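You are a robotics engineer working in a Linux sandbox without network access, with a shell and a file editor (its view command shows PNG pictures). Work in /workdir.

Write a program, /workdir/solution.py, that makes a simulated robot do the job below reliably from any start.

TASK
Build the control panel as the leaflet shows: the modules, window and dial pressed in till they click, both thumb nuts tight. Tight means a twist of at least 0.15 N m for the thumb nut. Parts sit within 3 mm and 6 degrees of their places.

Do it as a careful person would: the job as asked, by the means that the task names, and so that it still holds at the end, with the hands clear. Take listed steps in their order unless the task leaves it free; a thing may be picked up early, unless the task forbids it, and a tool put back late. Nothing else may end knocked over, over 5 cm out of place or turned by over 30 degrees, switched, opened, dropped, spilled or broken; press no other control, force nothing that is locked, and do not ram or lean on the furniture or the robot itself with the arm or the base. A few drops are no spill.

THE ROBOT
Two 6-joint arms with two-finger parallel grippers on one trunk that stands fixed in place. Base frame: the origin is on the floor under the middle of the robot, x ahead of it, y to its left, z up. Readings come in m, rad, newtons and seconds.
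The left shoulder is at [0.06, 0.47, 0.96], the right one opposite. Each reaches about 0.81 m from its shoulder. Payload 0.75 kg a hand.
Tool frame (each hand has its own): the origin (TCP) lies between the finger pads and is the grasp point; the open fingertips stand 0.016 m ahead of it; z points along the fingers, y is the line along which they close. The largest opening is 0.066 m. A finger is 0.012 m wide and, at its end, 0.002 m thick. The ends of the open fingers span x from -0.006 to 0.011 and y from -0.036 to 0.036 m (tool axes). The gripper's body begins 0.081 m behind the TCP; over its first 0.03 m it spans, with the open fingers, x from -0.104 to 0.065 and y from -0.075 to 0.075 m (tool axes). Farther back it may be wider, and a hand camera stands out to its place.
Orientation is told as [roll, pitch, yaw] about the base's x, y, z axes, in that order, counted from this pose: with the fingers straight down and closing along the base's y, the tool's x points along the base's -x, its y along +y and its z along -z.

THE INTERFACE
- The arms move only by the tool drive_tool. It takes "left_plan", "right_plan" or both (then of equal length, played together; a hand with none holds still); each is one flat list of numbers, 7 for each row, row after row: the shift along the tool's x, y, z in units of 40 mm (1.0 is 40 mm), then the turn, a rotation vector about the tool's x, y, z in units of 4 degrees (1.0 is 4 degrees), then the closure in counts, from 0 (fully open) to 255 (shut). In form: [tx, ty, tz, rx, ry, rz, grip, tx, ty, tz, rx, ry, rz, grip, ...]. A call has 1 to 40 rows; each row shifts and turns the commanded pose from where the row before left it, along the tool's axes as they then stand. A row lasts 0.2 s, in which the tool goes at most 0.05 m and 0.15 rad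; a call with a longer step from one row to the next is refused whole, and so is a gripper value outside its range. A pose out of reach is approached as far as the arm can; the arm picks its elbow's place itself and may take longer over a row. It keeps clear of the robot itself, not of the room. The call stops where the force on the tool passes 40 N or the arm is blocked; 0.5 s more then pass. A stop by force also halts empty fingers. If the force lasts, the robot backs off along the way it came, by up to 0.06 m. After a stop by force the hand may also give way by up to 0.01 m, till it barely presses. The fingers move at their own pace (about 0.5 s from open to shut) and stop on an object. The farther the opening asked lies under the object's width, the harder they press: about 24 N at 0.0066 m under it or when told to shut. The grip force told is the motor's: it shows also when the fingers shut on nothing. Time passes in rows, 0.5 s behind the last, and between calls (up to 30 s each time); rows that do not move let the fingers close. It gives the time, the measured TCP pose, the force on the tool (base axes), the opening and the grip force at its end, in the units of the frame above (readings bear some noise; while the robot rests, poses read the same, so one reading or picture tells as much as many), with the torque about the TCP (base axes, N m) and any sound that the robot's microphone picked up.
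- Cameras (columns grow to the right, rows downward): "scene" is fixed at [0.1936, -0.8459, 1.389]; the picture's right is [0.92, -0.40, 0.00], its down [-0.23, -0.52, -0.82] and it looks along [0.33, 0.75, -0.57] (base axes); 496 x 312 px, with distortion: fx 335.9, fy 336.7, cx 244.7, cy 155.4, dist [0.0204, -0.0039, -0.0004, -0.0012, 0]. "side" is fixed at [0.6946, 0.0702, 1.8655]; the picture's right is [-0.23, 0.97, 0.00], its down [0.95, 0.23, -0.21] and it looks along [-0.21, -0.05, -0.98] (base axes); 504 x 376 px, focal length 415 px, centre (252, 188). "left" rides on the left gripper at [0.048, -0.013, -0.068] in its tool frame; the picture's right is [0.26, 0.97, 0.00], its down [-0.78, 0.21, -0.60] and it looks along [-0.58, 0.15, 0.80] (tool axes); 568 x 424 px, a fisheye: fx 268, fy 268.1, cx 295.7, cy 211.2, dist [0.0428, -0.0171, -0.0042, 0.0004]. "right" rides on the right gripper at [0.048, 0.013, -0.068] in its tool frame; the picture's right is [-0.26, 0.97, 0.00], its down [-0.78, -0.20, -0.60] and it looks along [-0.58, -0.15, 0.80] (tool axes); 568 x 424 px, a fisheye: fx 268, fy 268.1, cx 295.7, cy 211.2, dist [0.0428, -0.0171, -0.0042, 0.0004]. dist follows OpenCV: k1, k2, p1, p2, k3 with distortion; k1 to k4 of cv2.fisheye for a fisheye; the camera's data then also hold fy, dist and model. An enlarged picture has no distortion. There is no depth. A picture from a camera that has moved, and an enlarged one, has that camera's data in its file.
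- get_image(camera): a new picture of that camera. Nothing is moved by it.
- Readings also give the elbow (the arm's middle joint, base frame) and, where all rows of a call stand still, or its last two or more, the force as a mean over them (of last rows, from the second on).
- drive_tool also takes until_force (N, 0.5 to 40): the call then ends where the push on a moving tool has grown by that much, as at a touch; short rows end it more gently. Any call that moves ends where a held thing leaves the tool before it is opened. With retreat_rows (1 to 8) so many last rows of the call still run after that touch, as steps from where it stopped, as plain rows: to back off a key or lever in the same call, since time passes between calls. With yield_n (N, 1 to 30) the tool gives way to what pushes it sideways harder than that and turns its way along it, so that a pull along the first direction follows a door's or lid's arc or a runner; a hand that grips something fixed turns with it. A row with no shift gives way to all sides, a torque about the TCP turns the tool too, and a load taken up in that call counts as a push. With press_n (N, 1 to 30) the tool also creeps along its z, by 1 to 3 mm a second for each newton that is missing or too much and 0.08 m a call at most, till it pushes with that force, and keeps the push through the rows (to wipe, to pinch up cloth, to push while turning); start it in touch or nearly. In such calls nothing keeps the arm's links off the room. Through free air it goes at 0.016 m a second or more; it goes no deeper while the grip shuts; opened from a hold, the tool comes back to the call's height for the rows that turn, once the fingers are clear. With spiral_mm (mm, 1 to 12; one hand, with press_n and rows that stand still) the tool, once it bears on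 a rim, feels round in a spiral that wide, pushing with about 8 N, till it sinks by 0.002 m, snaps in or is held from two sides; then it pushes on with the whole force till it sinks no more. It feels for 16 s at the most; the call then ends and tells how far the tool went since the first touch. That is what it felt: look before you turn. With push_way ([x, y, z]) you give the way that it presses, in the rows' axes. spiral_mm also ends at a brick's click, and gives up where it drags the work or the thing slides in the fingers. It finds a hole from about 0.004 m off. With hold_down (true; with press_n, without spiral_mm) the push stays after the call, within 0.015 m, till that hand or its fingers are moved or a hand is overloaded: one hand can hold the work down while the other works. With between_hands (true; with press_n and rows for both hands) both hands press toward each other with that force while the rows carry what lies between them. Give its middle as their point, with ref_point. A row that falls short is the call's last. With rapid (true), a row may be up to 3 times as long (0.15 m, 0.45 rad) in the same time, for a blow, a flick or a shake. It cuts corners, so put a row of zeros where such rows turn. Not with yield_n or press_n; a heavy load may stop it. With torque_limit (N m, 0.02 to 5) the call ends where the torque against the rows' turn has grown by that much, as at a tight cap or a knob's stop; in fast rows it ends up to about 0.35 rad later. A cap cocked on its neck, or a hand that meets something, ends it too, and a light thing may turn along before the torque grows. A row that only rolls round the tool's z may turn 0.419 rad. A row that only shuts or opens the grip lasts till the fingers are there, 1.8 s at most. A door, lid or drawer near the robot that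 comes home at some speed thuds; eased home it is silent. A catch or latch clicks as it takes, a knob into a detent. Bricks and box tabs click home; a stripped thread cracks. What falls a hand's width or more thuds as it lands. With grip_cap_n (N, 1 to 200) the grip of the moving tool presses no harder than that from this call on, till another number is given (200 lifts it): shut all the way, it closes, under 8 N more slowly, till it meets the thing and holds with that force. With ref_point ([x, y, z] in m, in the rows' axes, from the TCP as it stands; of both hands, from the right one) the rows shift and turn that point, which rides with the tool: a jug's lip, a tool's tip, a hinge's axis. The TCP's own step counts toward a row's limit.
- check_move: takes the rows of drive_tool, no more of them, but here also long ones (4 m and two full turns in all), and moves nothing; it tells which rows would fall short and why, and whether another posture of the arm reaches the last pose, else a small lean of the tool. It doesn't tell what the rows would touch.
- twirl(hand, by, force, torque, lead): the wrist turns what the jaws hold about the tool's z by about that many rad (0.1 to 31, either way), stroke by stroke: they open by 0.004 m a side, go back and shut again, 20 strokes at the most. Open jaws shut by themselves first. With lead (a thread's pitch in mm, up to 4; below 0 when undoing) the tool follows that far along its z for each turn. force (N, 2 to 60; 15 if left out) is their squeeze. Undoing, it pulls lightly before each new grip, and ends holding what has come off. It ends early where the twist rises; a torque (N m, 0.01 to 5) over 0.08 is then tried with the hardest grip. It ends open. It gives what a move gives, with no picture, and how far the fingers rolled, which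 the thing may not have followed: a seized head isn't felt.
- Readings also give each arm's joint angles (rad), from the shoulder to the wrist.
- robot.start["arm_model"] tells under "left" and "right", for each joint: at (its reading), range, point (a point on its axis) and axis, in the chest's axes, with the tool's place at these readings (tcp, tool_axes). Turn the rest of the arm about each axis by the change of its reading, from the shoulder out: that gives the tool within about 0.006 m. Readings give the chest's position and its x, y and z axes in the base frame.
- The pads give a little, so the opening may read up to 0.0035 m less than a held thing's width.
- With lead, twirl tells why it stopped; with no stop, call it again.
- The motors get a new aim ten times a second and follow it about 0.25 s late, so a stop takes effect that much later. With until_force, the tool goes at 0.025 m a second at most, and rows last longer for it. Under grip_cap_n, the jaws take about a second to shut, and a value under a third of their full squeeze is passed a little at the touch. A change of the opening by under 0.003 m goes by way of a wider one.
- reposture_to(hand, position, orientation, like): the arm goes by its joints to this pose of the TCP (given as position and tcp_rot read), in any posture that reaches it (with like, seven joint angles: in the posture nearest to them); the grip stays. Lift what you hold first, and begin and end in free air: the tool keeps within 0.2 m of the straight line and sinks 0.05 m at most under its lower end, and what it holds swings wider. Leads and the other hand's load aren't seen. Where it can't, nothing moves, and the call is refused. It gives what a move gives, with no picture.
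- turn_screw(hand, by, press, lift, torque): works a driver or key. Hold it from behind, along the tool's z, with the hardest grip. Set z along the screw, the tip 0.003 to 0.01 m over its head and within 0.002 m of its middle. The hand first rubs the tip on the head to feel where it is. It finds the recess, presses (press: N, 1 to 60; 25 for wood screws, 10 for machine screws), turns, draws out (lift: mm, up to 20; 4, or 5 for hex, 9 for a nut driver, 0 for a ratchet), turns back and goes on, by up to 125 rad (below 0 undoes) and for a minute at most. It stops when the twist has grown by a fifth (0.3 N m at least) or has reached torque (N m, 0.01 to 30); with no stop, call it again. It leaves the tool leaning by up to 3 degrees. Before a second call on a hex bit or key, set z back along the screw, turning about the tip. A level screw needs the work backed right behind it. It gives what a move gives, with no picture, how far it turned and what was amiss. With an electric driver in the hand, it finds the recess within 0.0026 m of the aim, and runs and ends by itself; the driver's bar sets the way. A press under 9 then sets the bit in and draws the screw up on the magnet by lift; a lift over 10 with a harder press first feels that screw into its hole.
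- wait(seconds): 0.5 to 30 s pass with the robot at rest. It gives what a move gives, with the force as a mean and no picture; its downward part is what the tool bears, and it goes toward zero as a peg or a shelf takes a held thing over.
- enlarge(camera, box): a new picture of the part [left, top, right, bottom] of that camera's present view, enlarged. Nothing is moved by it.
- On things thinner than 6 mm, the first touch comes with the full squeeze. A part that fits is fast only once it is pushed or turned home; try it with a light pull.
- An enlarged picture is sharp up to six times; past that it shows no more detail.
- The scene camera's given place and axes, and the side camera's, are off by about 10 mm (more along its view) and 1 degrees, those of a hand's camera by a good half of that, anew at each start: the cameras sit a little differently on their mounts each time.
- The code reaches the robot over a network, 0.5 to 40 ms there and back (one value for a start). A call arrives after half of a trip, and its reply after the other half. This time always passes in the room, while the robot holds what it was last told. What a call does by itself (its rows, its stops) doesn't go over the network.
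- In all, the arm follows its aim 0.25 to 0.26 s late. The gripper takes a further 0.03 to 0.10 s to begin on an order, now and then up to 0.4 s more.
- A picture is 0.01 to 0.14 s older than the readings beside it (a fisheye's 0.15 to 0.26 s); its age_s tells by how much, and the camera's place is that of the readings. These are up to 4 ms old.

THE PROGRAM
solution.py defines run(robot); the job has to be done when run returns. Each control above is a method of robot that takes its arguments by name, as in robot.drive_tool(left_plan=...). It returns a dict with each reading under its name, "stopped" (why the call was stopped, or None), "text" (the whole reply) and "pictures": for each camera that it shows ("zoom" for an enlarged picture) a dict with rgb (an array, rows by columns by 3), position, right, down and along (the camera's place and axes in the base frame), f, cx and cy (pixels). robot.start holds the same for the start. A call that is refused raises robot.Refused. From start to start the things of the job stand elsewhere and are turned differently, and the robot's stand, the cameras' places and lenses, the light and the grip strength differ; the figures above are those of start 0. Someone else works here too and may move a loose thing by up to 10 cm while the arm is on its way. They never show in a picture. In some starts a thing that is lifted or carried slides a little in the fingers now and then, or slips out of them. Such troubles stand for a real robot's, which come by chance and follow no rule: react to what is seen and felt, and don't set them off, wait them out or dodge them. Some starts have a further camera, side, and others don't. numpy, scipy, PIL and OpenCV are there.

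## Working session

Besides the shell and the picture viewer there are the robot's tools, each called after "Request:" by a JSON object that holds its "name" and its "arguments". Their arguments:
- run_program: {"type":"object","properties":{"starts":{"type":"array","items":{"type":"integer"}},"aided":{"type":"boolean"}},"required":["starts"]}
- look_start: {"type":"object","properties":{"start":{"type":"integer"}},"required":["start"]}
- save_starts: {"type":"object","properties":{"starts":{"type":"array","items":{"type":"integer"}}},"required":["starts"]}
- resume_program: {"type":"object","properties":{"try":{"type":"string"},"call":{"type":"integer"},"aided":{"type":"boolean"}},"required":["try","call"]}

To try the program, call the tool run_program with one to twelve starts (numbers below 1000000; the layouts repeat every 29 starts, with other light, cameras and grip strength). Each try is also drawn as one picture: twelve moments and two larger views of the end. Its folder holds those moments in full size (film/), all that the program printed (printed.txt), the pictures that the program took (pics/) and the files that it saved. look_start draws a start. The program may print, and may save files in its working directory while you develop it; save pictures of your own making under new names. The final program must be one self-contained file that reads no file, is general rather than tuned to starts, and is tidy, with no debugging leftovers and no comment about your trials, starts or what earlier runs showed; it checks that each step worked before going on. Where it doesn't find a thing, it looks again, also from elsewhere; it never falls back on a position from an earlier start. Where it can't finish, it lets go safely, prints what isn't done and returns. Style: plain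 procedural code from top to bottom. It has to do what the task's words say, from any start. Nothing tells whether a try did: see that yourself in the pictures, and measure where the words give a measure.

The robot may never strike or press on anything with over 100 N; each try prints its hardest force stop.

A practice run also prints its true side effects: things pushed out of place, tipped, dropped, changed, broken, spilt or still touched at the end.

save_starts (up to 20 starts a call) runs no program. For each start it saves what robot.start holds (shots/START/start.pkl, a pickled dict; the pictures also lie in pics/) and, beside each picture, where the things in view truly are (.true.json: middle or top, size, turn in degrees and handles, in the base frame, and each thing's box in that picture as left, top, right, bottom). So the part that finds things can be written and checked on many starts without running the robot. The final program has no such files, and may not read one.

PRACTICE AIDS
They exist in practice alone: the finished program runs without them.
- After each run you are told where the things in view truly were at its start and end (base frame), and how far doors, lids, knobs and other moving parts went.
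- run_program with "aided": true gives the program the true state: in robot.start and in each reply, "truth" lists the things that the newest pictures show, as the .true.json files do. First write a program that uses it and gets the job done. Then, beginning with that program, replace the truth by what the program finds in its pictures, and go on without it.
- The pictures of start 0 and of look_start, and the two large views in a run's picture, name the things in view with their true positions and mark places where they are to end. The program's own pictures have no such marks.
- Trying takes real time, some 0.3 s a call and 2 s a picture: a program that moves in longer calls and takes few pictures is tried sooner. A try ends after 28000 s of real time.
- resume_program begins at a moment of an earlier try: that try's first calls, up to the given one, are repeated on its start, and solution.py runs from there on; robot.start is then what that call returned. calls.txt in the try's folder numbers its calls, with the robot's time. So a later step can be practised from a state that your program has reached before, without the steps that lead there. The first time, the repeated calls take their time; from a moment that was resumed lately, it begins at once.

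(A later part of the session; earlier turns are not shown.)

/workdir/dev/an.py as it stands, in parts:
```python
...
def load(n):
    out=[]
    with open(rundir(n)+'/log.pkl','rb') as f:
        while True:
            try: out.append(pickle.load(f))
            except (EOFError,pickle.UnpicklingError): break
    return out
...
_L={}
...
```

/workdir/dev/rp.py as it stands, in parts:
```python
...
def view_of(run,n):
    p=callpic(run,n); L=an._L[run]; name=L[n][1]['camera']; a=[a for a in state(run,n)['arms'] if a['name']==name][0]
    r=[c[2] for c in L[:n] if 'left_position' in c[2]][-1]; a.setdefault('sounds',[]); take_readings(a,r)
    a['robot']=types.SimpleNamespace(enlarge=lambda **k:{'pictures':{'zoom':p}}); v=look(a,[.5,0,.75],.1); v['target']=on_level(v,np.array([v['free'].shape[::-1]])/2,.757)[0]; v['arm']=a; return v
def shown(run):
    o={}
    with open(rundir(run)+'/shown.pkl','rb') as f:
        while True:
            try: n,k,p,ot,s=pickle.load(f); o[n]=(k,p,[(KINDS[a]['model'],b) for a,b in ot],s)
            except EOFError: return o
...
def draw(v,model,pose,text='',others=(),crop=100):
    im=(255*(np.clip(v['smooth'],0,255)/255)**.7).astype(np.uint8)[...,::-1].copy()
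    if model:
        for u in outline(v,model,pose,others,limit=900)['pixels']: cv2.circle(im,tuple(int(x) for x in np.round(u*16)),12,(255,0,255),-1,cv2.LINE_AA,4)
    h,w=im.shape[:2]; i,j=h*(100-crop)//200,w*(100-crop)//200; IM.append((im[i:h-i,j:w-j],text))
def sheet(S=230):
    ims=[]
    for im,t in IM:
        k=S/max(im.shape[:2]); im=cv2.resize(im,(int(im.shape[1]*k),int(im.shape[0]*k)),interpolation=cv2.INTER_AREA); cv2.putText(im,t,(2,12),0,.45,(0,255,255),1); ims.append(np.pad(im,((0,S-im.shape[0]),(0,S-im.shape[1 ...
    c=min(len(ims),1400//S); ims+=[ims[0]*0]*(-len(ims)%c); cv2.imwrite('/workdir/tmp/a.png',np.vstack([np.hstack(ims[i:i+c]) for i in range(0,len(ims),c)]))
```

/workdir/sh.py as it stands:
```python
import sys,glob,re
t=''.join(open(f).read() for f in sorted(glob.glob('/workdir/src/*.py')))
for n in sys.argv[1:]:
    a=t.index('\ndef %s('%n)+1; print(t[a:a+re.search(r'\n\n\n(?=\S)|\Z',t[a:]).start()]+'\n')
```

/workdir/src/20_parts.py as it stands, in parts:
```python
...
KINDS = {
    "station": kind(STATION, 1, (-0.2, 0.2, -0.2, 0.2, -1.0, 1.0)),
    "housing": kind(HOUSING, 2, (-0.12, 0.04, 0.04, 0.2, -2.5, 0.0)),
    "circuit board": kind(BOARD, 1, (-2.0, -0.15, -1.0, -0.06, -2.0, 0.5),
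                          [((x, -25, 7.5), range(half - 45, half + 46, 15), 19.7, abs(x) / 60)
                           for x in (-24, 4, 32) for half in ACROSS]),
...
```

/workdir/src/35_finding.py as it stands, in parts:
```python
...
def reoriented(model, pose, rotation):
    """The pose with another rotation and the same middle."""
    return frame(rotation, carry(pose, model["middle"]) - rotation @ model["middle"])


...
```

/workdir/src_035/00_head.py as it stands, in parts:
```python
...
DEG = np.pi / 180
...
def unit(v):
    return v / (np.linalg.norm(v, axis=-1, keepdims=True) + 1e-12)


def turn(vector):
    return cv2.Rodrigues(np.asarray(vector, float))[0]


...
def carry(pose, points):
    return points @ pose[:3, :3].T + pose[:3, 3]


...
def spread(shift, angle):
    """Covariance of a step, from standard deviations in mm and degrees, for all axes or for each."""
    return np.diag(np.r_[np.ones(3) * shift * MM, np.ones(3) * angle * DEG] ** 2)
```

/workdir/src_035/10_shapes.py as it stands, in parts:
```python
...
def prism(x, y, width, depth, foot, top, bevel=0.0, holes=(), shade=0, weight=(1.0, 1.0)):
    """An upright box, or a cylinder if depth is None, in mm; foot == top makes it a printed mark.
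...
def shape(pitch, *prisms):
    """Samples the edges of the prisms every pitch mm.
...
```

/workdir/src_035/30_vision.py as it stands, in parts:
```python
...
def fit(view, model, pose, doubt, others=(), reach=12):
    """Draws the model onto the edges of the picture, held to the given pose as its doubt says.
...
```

```bash
cd /workdir; for s in 58 87 121 143; do echo == $s; grep -E "TRUE (coding|relay)|UPEND|heard|examine (coding|relay)" runs/036_start$s/notes.txt | cut -c1-100 | head -42; done | sed -e 's/housing.*//' | head -120
```

```text
== 58
174    TEXT heard: snap
181  examine coding plug left 0.99 [-0.5 1. 5.5] tilt 89.21 foot -6.00
184  examine coding plug left 0.88 [-0.6 1.1 3.7] tilt 89.15 foot -7.76
202  examine coding plug left 0.84 [ 1.2 -0.7 -1.8] tilt 0.69 foot -0.55
223    TEXT heard: snap
227    TRUE coding plug [123.6 -29.1] foot 10.00 yaw 179.00 tilt 0 
231  examine relay left 0.95 [ 1.3 -1.9 1.3] tilt 0.45 foot 1.25
249  examine relay left 0.97 [-1.2 0.8 2.9] tilt 1.68 foot 1.05
282    TEXT heard: snap
286    TRUE relay [-120.9 26.8] foot 10.00 yaw 0.00 tilt 0 
289  examine relay left 0.97 [ 1.4 -0.1 -0.3] tilt 1.34 foot 2.62
313    TEXT heard: snap
317    TRUE relay [-121.6 -28.4] foot 10.00 yaw 180.00 tilt 0 
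== 87
195    TEXT heard: snap
202  examine coding plug left 0.97 [ 0.3 -0.9 3.8] tilt 0.30 foot -6.00
220  examine coding plug left 0.93 [-0.1 -0.8 -5.9] tilt 1.22 foot -4.00
246    TRUE coding plug [123.7 -28.6] foot 10.00 yaw 180.00 tilt 90 
249  examine coding plug right 0.98 [ 0.7 -0.3 1.1] tilt 89.67 foot 8.75
252  examine coding plug right 0.89 [-0.2 -1.5 2.1] tilt 88.45 foot 9.87
281    TRUE coding plug [123.5 -29.2] foot 11.00 yaw 0.00 tilt 0 
326  examine coding plug right 0.28 [18.8 -7.9 2.7] tilt 57.81 foot 11.75
329  examine coding plug right 0.21 [ 5.5 -4.6 4. ] tilt 55.08 foot 10.51
332  examine coding plug right 0.70 [20.2 -0.9 10.1] tilt 18.97 foot 17.70
335  examine coding plug right 0.83 [29.4 -9. 9.5] tilt 84.07 foot 18.26
344  examine coding plug right 0.98 [-4.4 1.4 7.6] tilt 2.83 foot 11.22
359    TEXT heard: snap
365  examine relay left 0.96 [ 1.1 -0.4 0.1] tilt 0.37 foot 1.34
387    TRUE relay [-123.1 26.8] foot 10.00 yaw 0.00 tilt 0 
390  examine relay left 0.90 [-0.7 0.3 -0.2] tilt 0.33 foot 9.60
402    TEXT heard: snap
407  examine relay left 0.99 [-0.6 0.4 2.2] tilt 1.09 foot 2.59
425    TEXT heard: snap
429    TRUE relay [-122.9 -27.4] foot 10.00 yaw 180.00 tilt 0 
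== 121
191    TEXT heard: snap
198  examine coding plug left 0.97 [-1. 0. 0.2] tilt 0.87 foot 0.58
198 UPEND coding plug 1
201  examine coding plug left 0.98 [ 0.3 0. -0. ] tilt 178.51 foot 0.46
204  examine coding plug left 0.81 [-0.1 -0.3 -0.5] tilt 178.70 foot 0.04
223  examine coding plug left 0.92 [-0.6 -1.3 -0.9] tilt 89.51 foot -1.14
226  examine coding plug left 0.94 [-1.3 -1.4 0.3] tilt 90.85 foot -0.21
255    TRUE coding plug [123.1 -26.8] foot 10.00 yaw 0.00 tilt 180 
258  examine coding plug right 0.94 [-1.5 -0.3 2.6] tilt 3.25 foot 13.18
288 UPEND coding plug 2
307  examine coding plug right 0.21 [ 7.2 -2.2 -34.1] tilt 176.70 foot 16.00
310  examine coding plug right 0.55 [ -0.8 34.4 -31.4] tilt 159.02 foot 16.30
313  examine coding plug right 0.38 [ -0.6 17.4 -34. ] tilt 112.99 foot 12.93
316  examine coding plug right 0.89 [ 2.9 55.2 -52.5] tilt 90.56 foot 0.38
325  examine coding plug right 0.95 [-0.9 0.6 0.9] tilt 92.06 foot -0.74
328  examine coding plug right 0.94 [-0.3 -0. -0. ] tilt 90.07 foot -0.93
347  examine coding plug right 0.98 [-0.9 -0.3 0.9] tilt 88.54 foot 0.21
350  examine coding plug right 0.86 [-0.7 -0.7 0.3] tilt 88.94 foot -0.47
376    TEXT heard: snap
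380    TRUE coding plug [124.1 -26.9] foot 10.00 yaw 180.00 tilt 0 
384  examine relay left 0.98 [-0.4 1.5 2.4] tilt 0.35 foot -0.01
401    TEXT heard: snap
405    TRUE relay [-122.2 25.8] foot 10.00 yaw 180.00 tilt 0 
408  examine relay left 0.88 [-0.3 0.2 1.4] tilt 0.58 foot -0.18
408 UPEND relay 1
411  examine relay left 0.87 [ 0.1 -0.4 0.2] tilt 179.51 foot 0.08
414  examine relay left 0.97 [-0.1 -0.1 -0.8] tilt 177.50 foot -1.28
436  examine relay left 0.89 [-2.1 0.1 0.5] tilt 89.53 foot 0.44
439  examine relay left 0.92 [-2.1 0.4 -0.2] tilt 90.39 foot -0.15
464    TRUE relay [-122.9 -28.4] foot 10.00 yaw 0.00 tilt 180 
467  examine relay left 0.85 [-0.1 0.1 -1. ] tilt 1.82 foot 9.18
497 UPEND relay 2
517  examine relay left 0.91 [-1.5 0.5 0.7] tilt 89.48 foot 0.69
520  examine relay left 0.91 [-1.8 0.4 -0.3] tilt 90.86 foot -0.38
538    TEXT heard: snap
542    TRUE relay [-121.9 -28.5] foot 10.00 yaw 181.00 tilt 0 
== 143
326    TEXT heard: snap
331  examine coding plug left 1.00 [-0.8 0.9 1.3] tilt 1.10 foot 1.79
331 UPEND coding plug 1
334  examine coding plug left 0.99 [-0.1 0.1 0.2] tilt 178.97 foot 1.95
337  examine coding plug left 0.91 [ 0.5 -0.4 -1. ] tilt 178.54 foot 0.68
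367  examine coding plug left 0.93 [-0.2 -0.7 -0.9] tilt 89.85 foot -0.35
370  examine coding plug left 0.95 [-1. -0.8 -0.5] tilt 90.29 foot -0.04
399    TRUE coding plug [124.5 -28.2] foot 10.00 yaw 0.00 tilt 180 
402  examine coding plug right 0.99 [-0.7 -0.2 1.1] tilt 3.19 foot 10.54
432 UPEND coding plug 2
451  examine coding plug right 0.93 [ 0.9 -2.9 -1.4] tilt 90.51 foot 0.45
454  examine coding plug right 0.88 [ 1.3 -3.1 -1.3] tilt 88.48 foot 0.21
475    TEXT heard: snap
479    TRUE coding plug [124.5 -27.2] foot 10.00 yaw 181.00 tilt 0 
483  examine relay left 0.92 [ 0.3 0.9 -2.8] tilt 0.62 foot -0.72
506    TRUE relay [-122.6 25.1] foot 11.00 yaw 180.00 tilt 0 
509  examine relay left 0.88 [ 0.1 -0.5 0. ] tilt 0.66 foot 10.78
522    TEXT heard: snap
527  examine relay left 0.84 [-1.6 -4.3 5.9] tilt 36.76 foot -7.98
530  examine relay left 0.85 [-1.5 -4.1 5.1] tilt 37.93 foot -8.90
530 UPEND relay 1
533  examine relay left 0.83 [-0.1 -0.1 0.5] tilt 143.22 foot -8.21
536  examine relay left 0.86 [ 0. -0. 0.3] tilt 142.12 foot -8.63
555  examine relay left 0.90 [ 0.7 -0.1 -0.1] tilt 90.15 foot -0.16
558  examine relay left 0.98 [-0.2 -0.6 0.8] tilt 88.58 foot 0.66
578  examine relay left 0.97 [-1.8 -1.5 -0.3] tilt 1.94 foot 0.62
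604    TRUE relay [-122. -25.8] foot 10.00 yaw 0.00 tilt 180 
607  examine relay left 0.87 [-0.1 0.3 -0.7] tilt 1.58 foot 9.10
636 UPEND relay 2
660  examine relay left 0.92 [ 0.2 -0.4 -1.9] tilt 91.76 foot -1.30
663  examine relay left 0.81 [-0.4 -0.5 -0.6] tilt 88.96 foot 0.38
675  examine relay left 0.94 [-1.3 -3. -2. ] tilt 91.96 foot -1.40
678  examine relay left 0.80 [-3.1 -3.3 0.8] tilt 1.37 foot 1.23
708  examine relay left 0.97 [-0.1 -0.8 0.4] tilt 0.94 foot 3.00
732    TRUE relay [-121. -27.] foot 9.00 yaw 0.00 tilt 89 
735  examine relay left 0.88 [ 0.8 0.4 -0.5] tilt 85.72 foot 9.95
738  examine relay left 0.91 [ 0.8 -0.3 -1.1] tilt 88.36 foot 9.95
757  examine relay left 0.95 [-0.7 -1.2 1.1] tilt 92.01 foot -0.28
760  examine relay left 0.90 [-0.7 -1.1 0. ] tilt 89.97 foot -1.08
826  examine relay left 0.90 [0.3 0.5 1.5] tilt 3.07 foot -0.06
856    TRUE relay [-120.5 -26.9] foot 10.00 yaw 180.00 tilt 180 
859  examine relay left 0.86 [ 0. -0.1 -0.9] tilt 1.29 foot 9.51
```

```bash
cd /workdir; cat > tmp/u1.py <<'E'
import sys; sys.path.insert(0,'dev')
from rp import *
for run,n in [((36,121),198),((36,121),223),((36,121),226),((36,121),258),((36,121),408),((36,121),436),((36,121),439),((36,121),467),((36,143),578),((36,143),555),((36,143),558),((36,143),483)]:
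    v=view_of(run,n); draw(v,None,None,str(n),crop=50)
sheet(330)
E
python3 tmp/u1.py; python3 sh.py look spread likeliness; cat dev/log.py
```

```text
def look(arm, points, margin=0.0):
    """An enlarged picture of the points, and of margin metres round them, ready for fitting."""
    lens = arm["lens"]
    mount = camera_mount(arm, arm["errors"])
    seen = carry(inverse(tool_pose(arm) @ mount), np.atleast_2d(points))
    angle = np.arctan2(np.linalg.norm(seen[:, :2], axis=1), seen[:, 2])[:, None].clip(0, 1.2)
    radius = lens["f"] * angle * np.polyval([*lens["dist"][::-1], 1], angle ** 2)
    pixels = [lens["cx"], lens["cy"]] + radius * unit(seen[:, :2])
    border = lens["f"] * np.arctan(margin / np.linalg.norm(seen, axis=1, keepdims=True))
    height, width = lens["rgb"].shape[:2]
    low = np.clip((pixels - border).min(0), [50, 0], [width - 110, height - 80])
    high = np.clip((pixels + border).max(0), low + 80, [width - 30, height])
    picture = arm["robot"].enlarge(camera=arm["name"], box=[float(v) for v in (*low, *high)])["pictures"]["zoom"]
    view = dict(make_view(picture, tool_pose(arm) @ mount), target=np.atleast_2d(points).mean(0), white=arm["white"])
    covered = np.zeros(view["free"].shape, np.uint8)
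    for side in (-1, 1):
        for piece in (FINGER, KNUCKLE):
            corners = project(view, carry(inverse(mount), on_finger(piece, side, arm["gap"])))
            cv2.fillConvexPoly(covered, cv2.convexHull(corners.clip(-2e4, 2e4).astype(np.int32)), 1)
    view["free"] = cv2.distanceTransform(1 - covered, cv2.DIST_L2, 3) > 2 + 0.006 * view["f"]
    return view

def spread(shift, angle):
    """Covariance of a step, from standard deviations in mm and degrees, for all axes or for each."""
    return np.diag(np.r_[np.ones(3) * shift * MM, np.ones(3) * angle * DEG] ** 2)

def likeliness(kind, pose):
    """A little for standing upright, and much against standing on its head, or on its edge if it is flat."""
    upness = abs(pose[2, 2]) if kind["reversible"] else pose[2, 2]
    return 0.02 * upness - 0.15 * (upness < (0.6 if len(kind["ups"]) == 1 and not kind["reversible"] else -0.8))



import pickle, time, os
np.set_printoptions(precision=2,suppress=True,linewidth=200)
LOG=[]
class Log:
    def __init__(s,robot):
        s.r=robot; s.start=robot.start; s.Refused=robot.Refused; s.f=open('log.pkl','wb'); s.put('start',{},robot.start); s.last=robot.start; s.n=0; s.shown=0; LOG.append(s)
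    def put(s,name,kw,r):
        q={k:(v if k!='pictures' else {c:{a:b for a,b in p.items() if a!='rgb'} for c,p in v.items()}) for k,v in r.items()}
        pickle.dump((name,kw,q,time.time()),s.f); s.f.flush()
    def __getattr__(s,name):
        def f(**kw):
            r=getattr(s.r,name)(**kw); s.put(name,kw,r); s.n+=1
            if 'left_position' in r:
                s.last=r
                x=[l for l in r['text'].split('\n') if l.strip() and not l.startswith(('left_','right_','time','chest','left joints','right joints','stops so far'))]
                if x and name not in('enlarge','get_image'): note('   TEXT',' | '.join(x)[:400])
            return r
        return f
U=np.repeat([MM,DEG],3)
def note(*a): print(LOG[0].n,*[('%.2f'%x if isinstance(x,(float,np.floating)) else ' '.join(str(np.round(x,1)).split()) if isinstance(x,np.ndarray) else x) for x in a],file=open('notes.txt','a'))
def calls(bench):
    b=dict(bench,fixtures=None,arms=[dict(a,robot=None) for a in bench['arms']],things=[{k:v for k,v in t.items() if k not in KINDS[t['name']]} for t in bench['things']])
    pickle.dump(b,open('state%04d.pkl'%LOG[0].n,'wb'))
    return '%d t=%d cpu=%d'%(LOG[0].n,LOG[0].last['time'],time.process_time())
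def show(view,model,pose,others,score):
    pickle.dump((LOG[0].n,[k for k in KINDS if KINDS[k]['model'] is model],pose,[([k for k in KINDS if KINDS[k]['model'] is m][0],p) for m,p in others],score),open('shown.pkl','ab'))
    im=(255*(np.clip(view['smooth'],0,255)/255)**.7).astype(np.uint8)[...,::-1].copy()
    for u in outline(view,model,pose,others,limit=900)['pixels']: cv2.circle(im,tuple(int(x) for x in np.round(u*16)),12,(255,0,255),-1,cv2.LINE_AA,4)
    cv2.putText(im,'%d %.2f'%(LOG[0].n,score),(4,28),0,1,(0,255,255),2); cv2.imwrite('v%04d.jpg'%LOG[0].n,im)
def truth(arm,name):
    if 'truth' not in arm['robot'].start: return
    T=arm['robot'].get_image(camera='side' if 'side' in arm['robot'].start['pictures'] else 'scene')['truth']
    H=[t for t in T if t['name']=='panel housing']; C=[t for t in T if t['name'].replace('push ','').replace(' module','')==name]
    if H and C:
        H=H[0]; t=min(C,key=lambda t:np.linalg.norm(t['centre']-tool_pose(arm)[:3,3])); d=turn(-Z*H['yaw']*DEG)@(np.array(t['centre'])-H['centre'])
        note('   TRUE',name,d[:2]/MM,'foot',(t['foot_top_z'][0]-.749)/MM,'yaw',t['yaw']-H['yaw'],'tilt',t['tilt'],'housing',H['centre'][:2],H['yaw'])
def resume(robot,blob,n,aided):
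    import base64
    b=pickle.loads(base64.b64decode(blob)); robot.n=n
    if aided: robot.start=dict(robot.start,truth=[],pictures={})
    for a in b['arms']: a['robot']=robot
    b['things']=[dict(KINDS[t['name']],**t) for t in b['things']]; K=b['station']
    F=b['fixtures']=ground(K,MAP_SPOTS).astype(np.float32); stamp(F,STATION,K); stamp(F,LEAFLET,K@LEAFLET_STAND); robot.last={'time':0}
    return b
```

View /workdir/tmp/a.png

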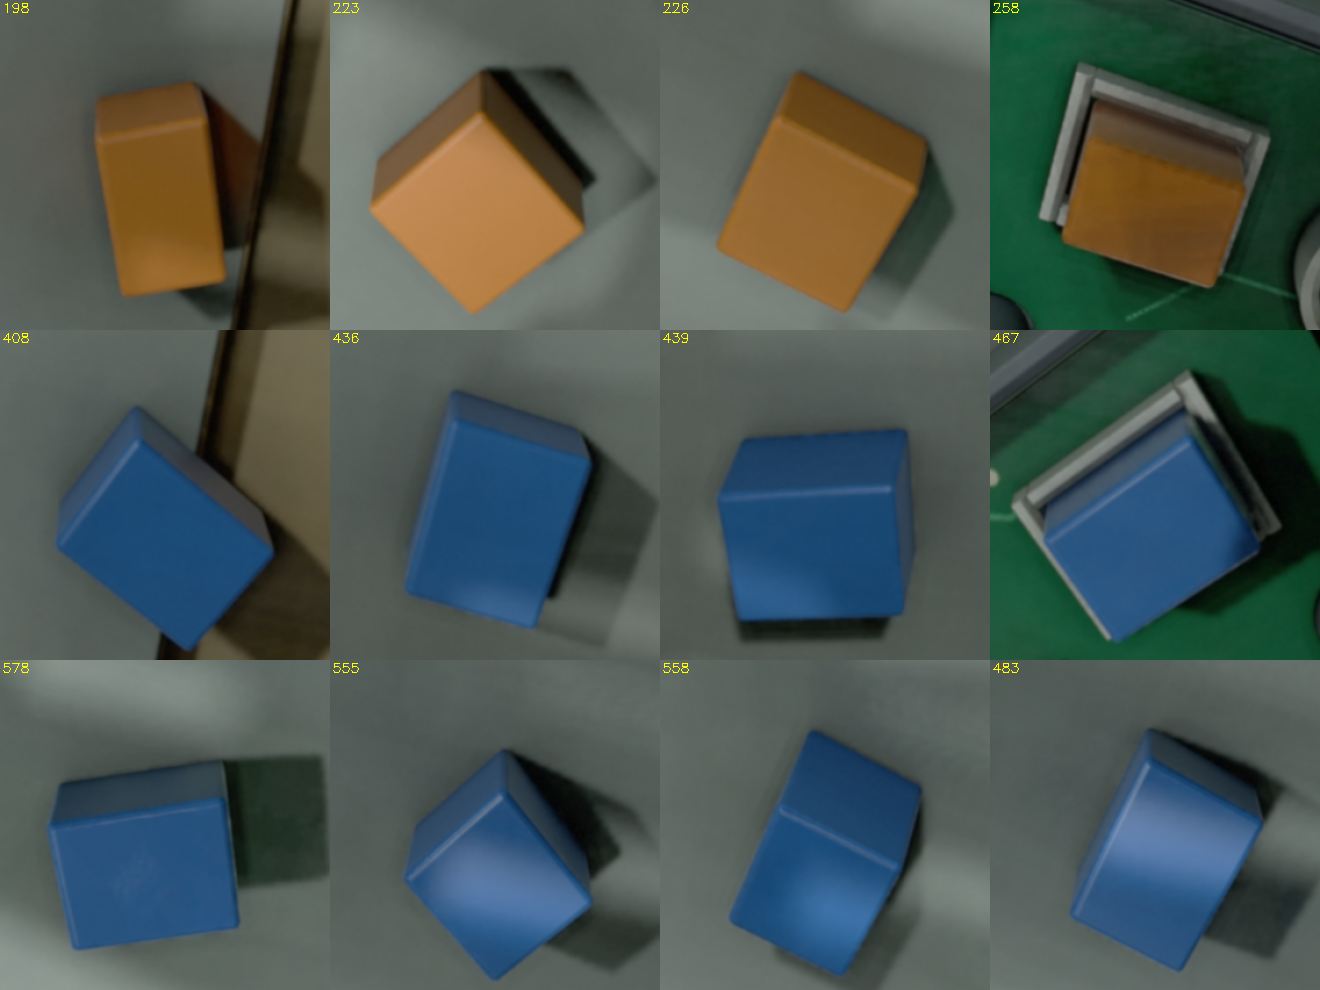

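```bash
cd /workdir; cat > tmp/u2.py <<'E'
import sys; sys.path.insert(0,'dev')
from rp import *
import re
D=[]
for d in sorted(glob.glob('runs/032_*')+glob.glob('runs/036_*')+glob.glob('runs/035_*')):
    run=(int(d[5:8]),int(d.split('start')[1]))
    S=shown(run); L=load(run)
    for l in open(d+'/notes.txt'):
        m=re.match(r'(\d+)\s+examine (relay|coding plug) \w+ ([\d.]+)',l)
        if not m or float(m[3])<.7: continue
        n=int(m[1]); name=m[2]; k,p,ot,s=S[n]; v=view_of(run,n); M=KINDS[name]['model']
        T=[t for t in an._L[run][n][2].get('truth',[]) if t['name']==name]
        if T:
            t=min(T,key=lambda t:np.linalg.norm(t['centre']-carry(p,M['middle']))); h=round((t['foot_top_z'][1]-t['foot_top_z'][0])*1e3); tilt=t['tilt']
        elif run[0]==35: h,tilt=M['size'][2]*1e3,0
        else: continue
        v={a:b for a,b in v.items() if a!='arm'}; v['smooth']=v['smooth'].astype(np.float16)
        D.append((run,n,name,v,p,[([k for k in KINDS if KINDS[k]['model'] is m][0],q) for m,q in ot],h,tilt))
pickle.dump(D,open('tmp/blocks.pkl','wb')); print(len(D), sum(60<d[-1]<120 for d in D))
E
time python3 tmp/u2.py; python3 sh.py prism shape edge_points
```

```text
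236 51
def prism(x, y, width, depth, foot, top, bevel=0.0, holes=(), shade=0, weight=(1.0, 1.0)):
    """An upright box, or a cylinder if depth is None, in mm; foot == top makes it a printed mark.

    holes are (x, y, width, depth) and go right through. shade is 1 if the top face is brighter
    than what borders on it, -1 if darker. weight tells how well the top and the other edges show.
    """
    def section(x, y, width, depth):
        return np.array([x, y, width / 2, (width if depth is None else depth) / 2]) * MM, depth is None

    return {"section": section(x, y, width, depth), "foot": foot * MM, "top": top * MM, "bevel": bevel * MM,
            "holes": [section(*hole) for hole in holes], "shade": shade, "weight": weight}

def shape(pitch, *prisms):
    """Samples the edges of the prisms every pitch mm.

    A row of edges holds: point, tangent, the normals of the two faces, bevel, shade, weight.
    A cylinder's flanks are its axis with the radius as bevel and no faces.
    """
    pitch *= MM
    rows = []

    def add(points, tangent, first, second, bevel, shade, weight):
        columns = [np.broadcast_to(v, points.shape) for v in (points, tangent, first, second, [bevel, shade, weight])]
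        if weight:
            rows.append(np.hstack(columns))

    for body in prisms:
        foot, top, (top_weight, side_weight) = body["foot"], body["top"], body["weight"]
        for section, sign in [(body["section"], 1)] + [(hole, -1) for hole in body["holes"]]:
            bevel = body["bevel"]
            points, normals = rim(section, pitch)
            normals = sign * normals
            points = points - bevel * normals
            add(points + (top - bevel) * Z, np.cross(Z, normals), normals, Z, bevel, body["shade"], top_weight)
            if top == foot:
                continue
            add(points + (foot + bevel) * Z, np.cross(Z, normals), normals, -Z, bevel, 0, side_weight)
            count = int((top - foot - 2 * bevel) / pitch + 0.3)
            if sign < 0 or count < 2:
                continue
            (x, y, a, b), is_round = section
            line = [x, y, foot + bevel] + ((np.arange(count) + 0.5) / count * (top - foot - 2 * bevel))[:, None] * Z
            for i in (-1, 1):
                if is_round:
                    add(line, i * Z, 0, 0, a, 0, side_weight)
                else:
                    for j in (-1, 1):
                        add(line + [i * (a - bevel), j * (b - bevel), 0], Z, i * X, j * Y, bevel, 0, side_weight)
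    solids = [body for body in prisms if body["top"] > body["foot"]]
    skin = np.vstack([rim(body["section"], 3 * pitch)[0] + height * Z
                      for body in solids for height in (body["foot"], body["top"])])
    low, high = skin.min(0), skin.max(0)
    corners = np.array([[x, y, z] for x in (low[0], high[0]) for y in (low[1], high[1]) for z in (low[2], high[2])])
    return {"edges": np.vstack(rows), "solids": solids, "skin": skin, "corners": corners, "size": high - low,
            "middle": high[2] / 2 * Z, "radius": np.linalg.norm(skin - high[2] / 2 * Z, axis=1).max()}

def edge_points(edges, eye):
    """Where the edges show from the eye, allowing for their bevels, and which of them face it."""
    points, tangents, first, second = edges[:, 0:3], edges[:, 3:6], edges[:, 6:9], edges[:, 9:12]
    sight = unit(eye - points)
    a, b = (first * sight).sum(1), (second * sight).sum(1)
    across = unit(np.cross(tangents, sight))
    across[(across * (first + second)).sum(1) < 0] *= -1
    crease = (a > 0) & (b > 0)
    across[crease] = unit(first + second)[crease]
    flank = ~first.any(1)
    outward = (eye - points[flank]) * [1, 1, 0]
    across[flank] = unit(across[flank] + outward * edges[flank, 12:13] / ((outward ** 2).sum(1, keepdims=True) + 1e-9))
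    facing = flank | ((np.maximum(a, b) > 0.08) & ~(crease & (np.minimum(a, b) < 0.02)))
    return points + edges[:, 12:13] * across, facing & (np.abs((tangents * sight).sum(1)) < 0.985)

real	0m20.043s
user	0m16.687s
sys	0m2.031s
```

```bash
cd /workdir; cat > tmp/u3.py <<'E'
import sys; sys.path.insert(0,'dev')
from rp import *
D=pickle.load(open('tmp/blocks.pkl','rb'))
def flat(M,p):
    k=np.argmax(np.abs(p[2,:3])); a=p[:3,k]*np.sign(p[2,k]); return reoriented(M,p,turn(np.cross(a,Z))@p[:3,:3]), np.arccos(a[2])/DEG
for bev in (0.6,1.0):
  R={}
  for run,n,name,v,p,ot,h,tilt in D:
    v['smooth']=v['smooth'].astype(np.float32); ot=[(KINDS[k]['model'],q) for k,q in ot]
    M=shape(1,prism(0,0,20,15,0,16,bev)) if name=='relay' else shape(1,prism(0,0,18,12,0,17,bev))
    if min(tilt%90,90-tilt%90)>3: continue
    q,off=flat(M,p); ax=X if name=='relay' else Y
    H=[q,reoriented(M,q,q[:3,:3]@turn(ax*np.pi/2))]; hs=[round(np.abs(q[2,:3])@M['size']*1e3) for q in H]
    if hs[0]==hs[1]: continue
    if h not in hs: print('odd',run,n,name,h,hs); continue
    sc=[]
    for q in H:
        f=fit(v,M,q,spread(2,[.05,.05,2]),ot,12); f=fit(v,M,f['pose'],spread(2,[.05,.05,2]),ot,8); sc.append(f['share'])
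    d=sc[hs.index(h)]-sc[1-hs.index(h)]
    R.setdefault((name,h),[]).append(d)
    if d<0.02: print(run,n,name,h,tilt,'off %.1f'%off,np.round(np.array(sc)*100),hs)
  for k in R: print(bev,k,len(R[k]),np.round(np.percentile(R[k],[0,5,25,50,75,100])*100))
E
time python3 tmp/u3.py
```

```text
(32, 62) 372 relay 16 0 off 1.4 [87. 94.] [16, 15]
(32, 62) 374 relay 16 0 off 1.4 [91. 93.] [16, 15]
(32, 62) 376 relay 16 0 off 1.3 [87. 92.] [16, 15]
(32, 62) 378 relay 16 0 off 1.4 [89. 94.] [16, 15]
(32, 62) 380 relay 16 0 off 1.5 [88. 94.] [16, 15]
(32, 62) 386 relay 16 0 off 1.3 [89. 94.] [16, 15]
(32, 62) 388 relay 16 0 off 1.3 [89. 93.] [16, 15]
(32, 62) 390 relay 16 0 off 1.4 [88. 92.] [16, 15]
(32, 69) 249 relay 16 0 off 1.6 [80. 96.] [16, 15]
(32, 71) 220 coding plug 17 0 off 0.9 [91. 96.] [17, 18]
(32, 71) 263 relay 16 0 off 2.0 [90. 93.] [16, 15]
(32, 71) 290 relay 16 0 off 1.7 [91. 95.] [16, 15]
(32, 72) 472 relay 16 0 off 1.6 [92. 91.] [16, 15]
(32, 74) 250 relay 16 0 off 0.7 [95. 94.] [16, 15]
(32, 75) 229 coding plug 17 0 off 0.8 [89. 89.] [17, 18]
(32, 75) 313 relay 16 0 off 4.4 [85. 91.] [16, 15]
(32, 79) 264 relay 16 0 off 3.5 [82. 81.] [15, 16]
(32, 79) 307 relay 16 0 off 1.3 [83. 90.] [16, 15]
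(35, 122) 240 coding plug 17.0 0 off 0.9 [75. 81.] [17, 18]
(35, 125) 422 relay 16.0 0 off 0.9 [93. 83.] [15, 16]
(35, 128) 330 coding plug 17.0 0 off 5.1 [87. 89.] [17, 18]
(35, 131) 314 relay 16.0 0 off 1.4 [84. 82.] [16, 15]
(35, 135) 288 coding plug 17.0 0 off 0.6 [88. 82.] [18, 17]
(35, 138) 421 relay 16.0 0 off 2.6 [89. 88.] [16, 15]
(35, 139) 603 relay 16.0 0 off 1.6 [88. 91.] [16, 15]
(35, 143) 360 relay 16.0 0 off 0.8 [90. 88.] [16, 15]
(36, 121) 258 coding plug 17 180 off 3.2 [86. 97.] [17, 18]
(36, 143) 735 relay 16 89 off 4.7 [82. 80.] [15, 16]
(36, 143) 738 relay 16 89 off 1.7 [85. 76.] [15, 16]
(36, 143) 931 relay 16 0 off 1.6 [79. 84.] [16, 15]
(36, 58) 289 relay 16 0 off 1.3 [87. 90.] [16, 15]
(36, 83) 322 relay 16 90 off 2.9 [78. 83.] [16, 15]
(36, 87) 220 coding plug 18 90 off 1.2 [89. 89.] [17, 18]
(36, 87) 407 relay 16 0 off 1.1 [91. 89.] [16, 15]
0.6 ('coding plug', 18) 17 [-1.  4.  9. 12. 16. 27.]
0.6 ('relay', 16) 116 [-16.  -6.   3.  14.  20.  39.]
0.6 ('coding plug', 17) 67 [-11.  -4.   9.  15.  19.  31.]
0.6 ('relay', 15) 14 [ 3.  4.  6. 10. 14. 25.]
(32, 58) 262 coding plug 18 90 off 0.6 [80. 81.] [17, 18]
(32, 59) 395 relay 16 0 off 0.6 [95. 94.] [16, 15]
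(32, 59) 453 relay 16 0 off 1.8 [97. 95.] [16, 15]
(32, 62) 374 relay 16 0 off 1.4 [92. 95.] [16, 15]
(32, 62) 376 relay 16 0 off 1.3 [90. 94.] [16, 15]
(32, 62) 388 relay 16 0 off 1.3 [90. 92.] [16, 15]
(32, 62) 390 relay 16 0 off 1.4 [89. 93.] [16, 15]
(32, 69) 249 relay 16 0 off 1.6 [76. 86.] [16, 15]
(32, 69) 275 relay 16 0 off 1.4 [91. 95.] [16, 15]
(32, 71) 220 coding plug 17 0 off 0.9 [89. 96.] [17, 18]
(32, 71) 263 relay 16 0 off 2.0 [90. 95.] [16, 15]
(32, 71) 290 relay 16 0 off 1.7 [92. 95.] [16, 15]
(32, 72) 472 relay 16 0 off 1.6 [91. 93.] [16, 15]
(32, 74) 212 coding plug 17 0 off 1.4 [79. 86.] [17, 18]
(32, 74) 250 relay 16 0 off 0.7 [94. 94.] [16, 15]
(32, 74) 278 relay 16 0 off 1.7 [87. 88.] [16, 15]
(32, 75) 229 coding plug 17 0 off 0.8 [88. 89.] [17, 18]
(32, 75) 313 relay 16 0 off 4.4 [83. 92.] [16, 15]
(32, 79) 264 relay 16 0 off 3.5 [86. 81.] [15, 16]
(32, 79) 307 relay 16 0 off 1.3 [80. 91.] [16, 15]
(32, 83) 226 coding plug 17 0 off 1.0 [91. 92.] [17, 18]
(35, 122) 240 coding plug 17.0 0 off 0.9 [74. 80.] [17, 18]
(35, 125) 422 relay 16.0 0 off 0.9 [95. 84.] [15, 16]
(35, 131) 314 relay 16.0 0 off 1.4 [82. 84.] [16, 15]
(35, 135) 288 coding plug 17.0 0 off 0.6 [88. 82.] [18, 17]
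(35, 138) 421 relay 16.0 0 off 2.6 [89. 88.] [16, 15]
(35, 139) 603 relay 16.0 0 off 1.6 [90. 93.] [16, 15]
(35, 143) 360 relay 16.0 0 off 0.8 [87. 86.] [16, 15]
(35, 143) 384 relay 16.0 0 off 37.9 [16. 18.] [17, 16]
(36, 143) 578 relay 16 180 off 1.9 [93. 96.] [16, 15]
(36, 143) 675 relay 15 90 off 2.9 [91. 89.] [15, 16]
(36, 143) 735 relay 16 89 off 4.7 [83. 78.] [15, 16]
(36, 143) 738 relay 16 89 off 1.7 [81. 74.] [15, 16]
(36, 58) 181 coding plug 18 90 off 1.1 [87. 88.] [18, 17]
(36, 58) 249 relay 16 0 off 1.7 [92. 93.] [16, 15]
(36, 58) 289 relay 16 0 off 1.3 [90. 92.] [16, 15]
(36, 83) 322 relay 16 90 off 2.9 [84. 85.] [16, 15]
(36, 87) 220 coding plug 18 90 off 1.2 [92. 89.] [17, 18]
(36, 87) 249 coding plug 18 90 off 4.7 [83. 83.] [18, 17]
(36, 87) 407 relay 16 0 off 1.1 [91. 92.] [16, 15]
1.0 ('coding plug', 18) 17 [-3. -2.  5. 10. 16. 27.]
1.0 ('relay', 16) 116 [-11.  -5.   3.  12.  19.  37.]
1.0 ('coding plug', 17) 67 [-7. -4.  9. 16. 18. 27.]
1.0 ('relay', 15) 14 [ 1.  2.  7. 11. 16. 28.]
real	0m9.691s
user	0m9.358s
sys	0m0.486s
```

```bash
cd /workdir; cat > tmp/u4.py <<'E'
import sys; sys.path.insert(0,'dev')
from rp import *
D=pickle.load(open('tmp/blocks.pkl','rb'))
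def flat(M,p):
    k=np.argmax(np.abs(p[2,:3])); a=p[:3,k]*np.sign(p[2,k]); return reoriented(M,p,turn(np.cross(a,Z))@p[:3,:3]), np.arccos(a[2])/DEG
R=[]
for run,n,name,v,p,ot,h,tilt in D:
    v['smooth']=v['smooth'].astype(np.float32); ot=[(KINDS[k]['model'],q) for k,q in ot]
    M=KINDS[name]['model']
    if min(tilt%90,90-tilt%90)>3: continue
    if name=='relay' and 80<tilt<100 and h==16: h=15
    q,off=flat(M,p); ax=X if name=='relay' else Y
    H=[q,reoriented(M,q,q[:3,:3]@turn(ax*np.pi/2))]; hs=[round(np.abs(q[2,:3])@M['size']*1e3) for q in H]
    if hs[0]==hs[1] or h not in hs: continue
    sc=[]
    for q in H:
        f=fit(v,M,q,spread(2,[.05,.05,2]),ot,12); f=fit(v,M,f['pose'],spread(2,[.05,.05,2]),ot,8); sc.append(f['share'])
    d=sc[hs.index(h)]-sc[1-hs.index(h)]
    s=unit(q[:3,3]-v['pose'][:3,3]); a=q[:3,:3]@ax
    R.append((abs(s@np.cross(a,Z)),abs(s@a),d,carry(q,M['skin'])[:,2].min()>.756))
R=np.array(R)
for lo in np.arange(0,.6,.1):
    k=(R[:,0]>=lo)&(R[:,0]<lo+.1)
    if k.any(): print('%.1f'%lo,k.sum(),np.round(np.percentile(R[k,2],[0,5,25,50,75,100])*100))
print(np.round(R[R[:,2]<.03]*100).T)
E
python3 tmp/u4.py; grep -h -E " gap .* (12|15|18|20)\.00" runs/03[256]_*/notes.txt | awk '{print $4, $3-$4}' | sort | awk '{a[$1]=a[$1]" "$2} END{for(k in a) print k":"a[k]}'; python3 sh.py viewpoint
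```

```text
0.0 65 [-11.  -6.   3.  15.  21.  39.]
0.1 41 [-4. -1. 12. 17. 19. 35.]
0.2 41 [-16.  -7.   4.  15.  20.  32.]
0.3 41 [-6. -3.  5. 11. 15. 30.]
0.4 23 [ 4.  4.  7. 13. 17. 27.]
0.5 2 [ 9. 10. 11. 12. 14. 15.]
[[  1.   0.   1.   1.   2.   1.   1.   1.  22.  33.   1.  23.  24.  25.   0.   1.  12.  24.  33.   7.  26.   8.  17.  28.  23.  39.  40.   2.  27.  26.   3.  13.  33.  39.  18.  35.]
 [ 55.  55.  55.  55.  55.  55.  55.  56.   9.   6.  26.   5.   7.   6.  29.  30.  29.   9.   8.  26.  10.  29.  26.   6.   2.  13.  27.  29.   8.  15.  34.  37.   2.  13.  25.  12.]
 [ -6.  -2.  -6.  -5.  -7.  -6.  -4.  -4. -16.  -5.  -3.  -5.   1.   0.   0.  -6.  -1.  -7.  -6.   3. -11.  -2.   2.  -6.   0.  -3.   2. -11.   2.   1.   3.  -4.   3.  -3.  -1.   2.]
 [  0.   0.   0.   0.   0.   0.   0.   0.   0.   0.   0.   0.   0.   0.   0.   0.   0.   0.   0.   0.   0. 100.   0.   0.   0.   0. 100. 100.   0. 100.   0.   0.   0.   0.   0.   0.]]
12.00: -0.7 -0.8 -0.9 -0.9 -0.9 -1 -1 -1 -1.1 -1.1 -1.1 -1.2 -1.2 -1.2 -1.2 -1.2 -1.2 -1.2 -1.3 -1.3 -1.4 -1.4 4.2 4.7
20.00: -0.7 -0.7 -0.7 -0.8 -0.8 -0.8 -0.9 -0.9 -0.9 -0.9 -0.9 -0.9 -0.9 -1 -1 -1 -1 -1 -1 -1 -1 -1 -1 -1 -1 -1 -1 -1.1 -1.1 -1.1 -1.1 -1.1 -1.1 -1.1 -1.1 -1.1 -1.1 -1.1 -1.1 -1.1 -1.1 -1.1 -1.1 -1.1 -1.2 -1.2 -1.2 -1.2 -1.2 -1.2 -1.2 -1.2 -1.2 -1.2 -1.2 -1.3 -1.3 -1.3 -1.3 -1.3 -1.3 -1.3 -1.3 -1.4 -1.4 -1.4 -1.4 -1.4 -1.4 4.2
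18.00: -0.7 -0.8 -0.8 -0.8 -0.9 -0.9 -0.9 -0.9 -1 -1 -1 -1 -1 -1 -1 -1 -1 -1.1 -1.1 -1.1 -1.1 -1.1 -1.1 -1.1 -1.1 -1.1 -1.1 -1.2 -1.2 -1.2 -1.2 -1.2 -1.2 -1.3 -1.3 -1.3 -1.4 -1.4 -1.8 -1.9 -2 -2.1 -2.3 -2.4
15.00: -0.6 -0.6 -0.8 -0.8 -0.8 -0.9 -1 -1.1 -1.2 -1.2 -1.2 -1.2 -1.2 -1.3 -1.3 -1.3 -1.3 -1.3 -1.3 -1.4 0.2
def viewpoint(arm, target, distance, twist=0.0, lean=-12.0, roll=0.0, slant=20.0):
    """A pose in reach from which the camera sees the target, slant degrees off the fingers' direction.

    The tool leans outward by lean degrees, or by more where the target is too far for that.
    """
    eye = camera_mount(arm, arm["errors"])[:3, 3]
    spot = eye + distance * (np.cos(slant * DEG) * Z - np.sin(slant * DEG) * unit(eye * [1, 1, 0]))
    outward = unit((target - arm["shoulder"]) * [1, 1, 0])
    for lean in np.arange(lean, 60, 2):
        leaning = (lean * np.cross(-Z, outward) + roll * outward) * DEG
        pose = posed(arm, target, leaning, twist * DEG)
        pose = shifted(pose, target - carry(pose, spot))
        if stretch(arm, pose) < REACH - 0.015:
            break
    return pose
```

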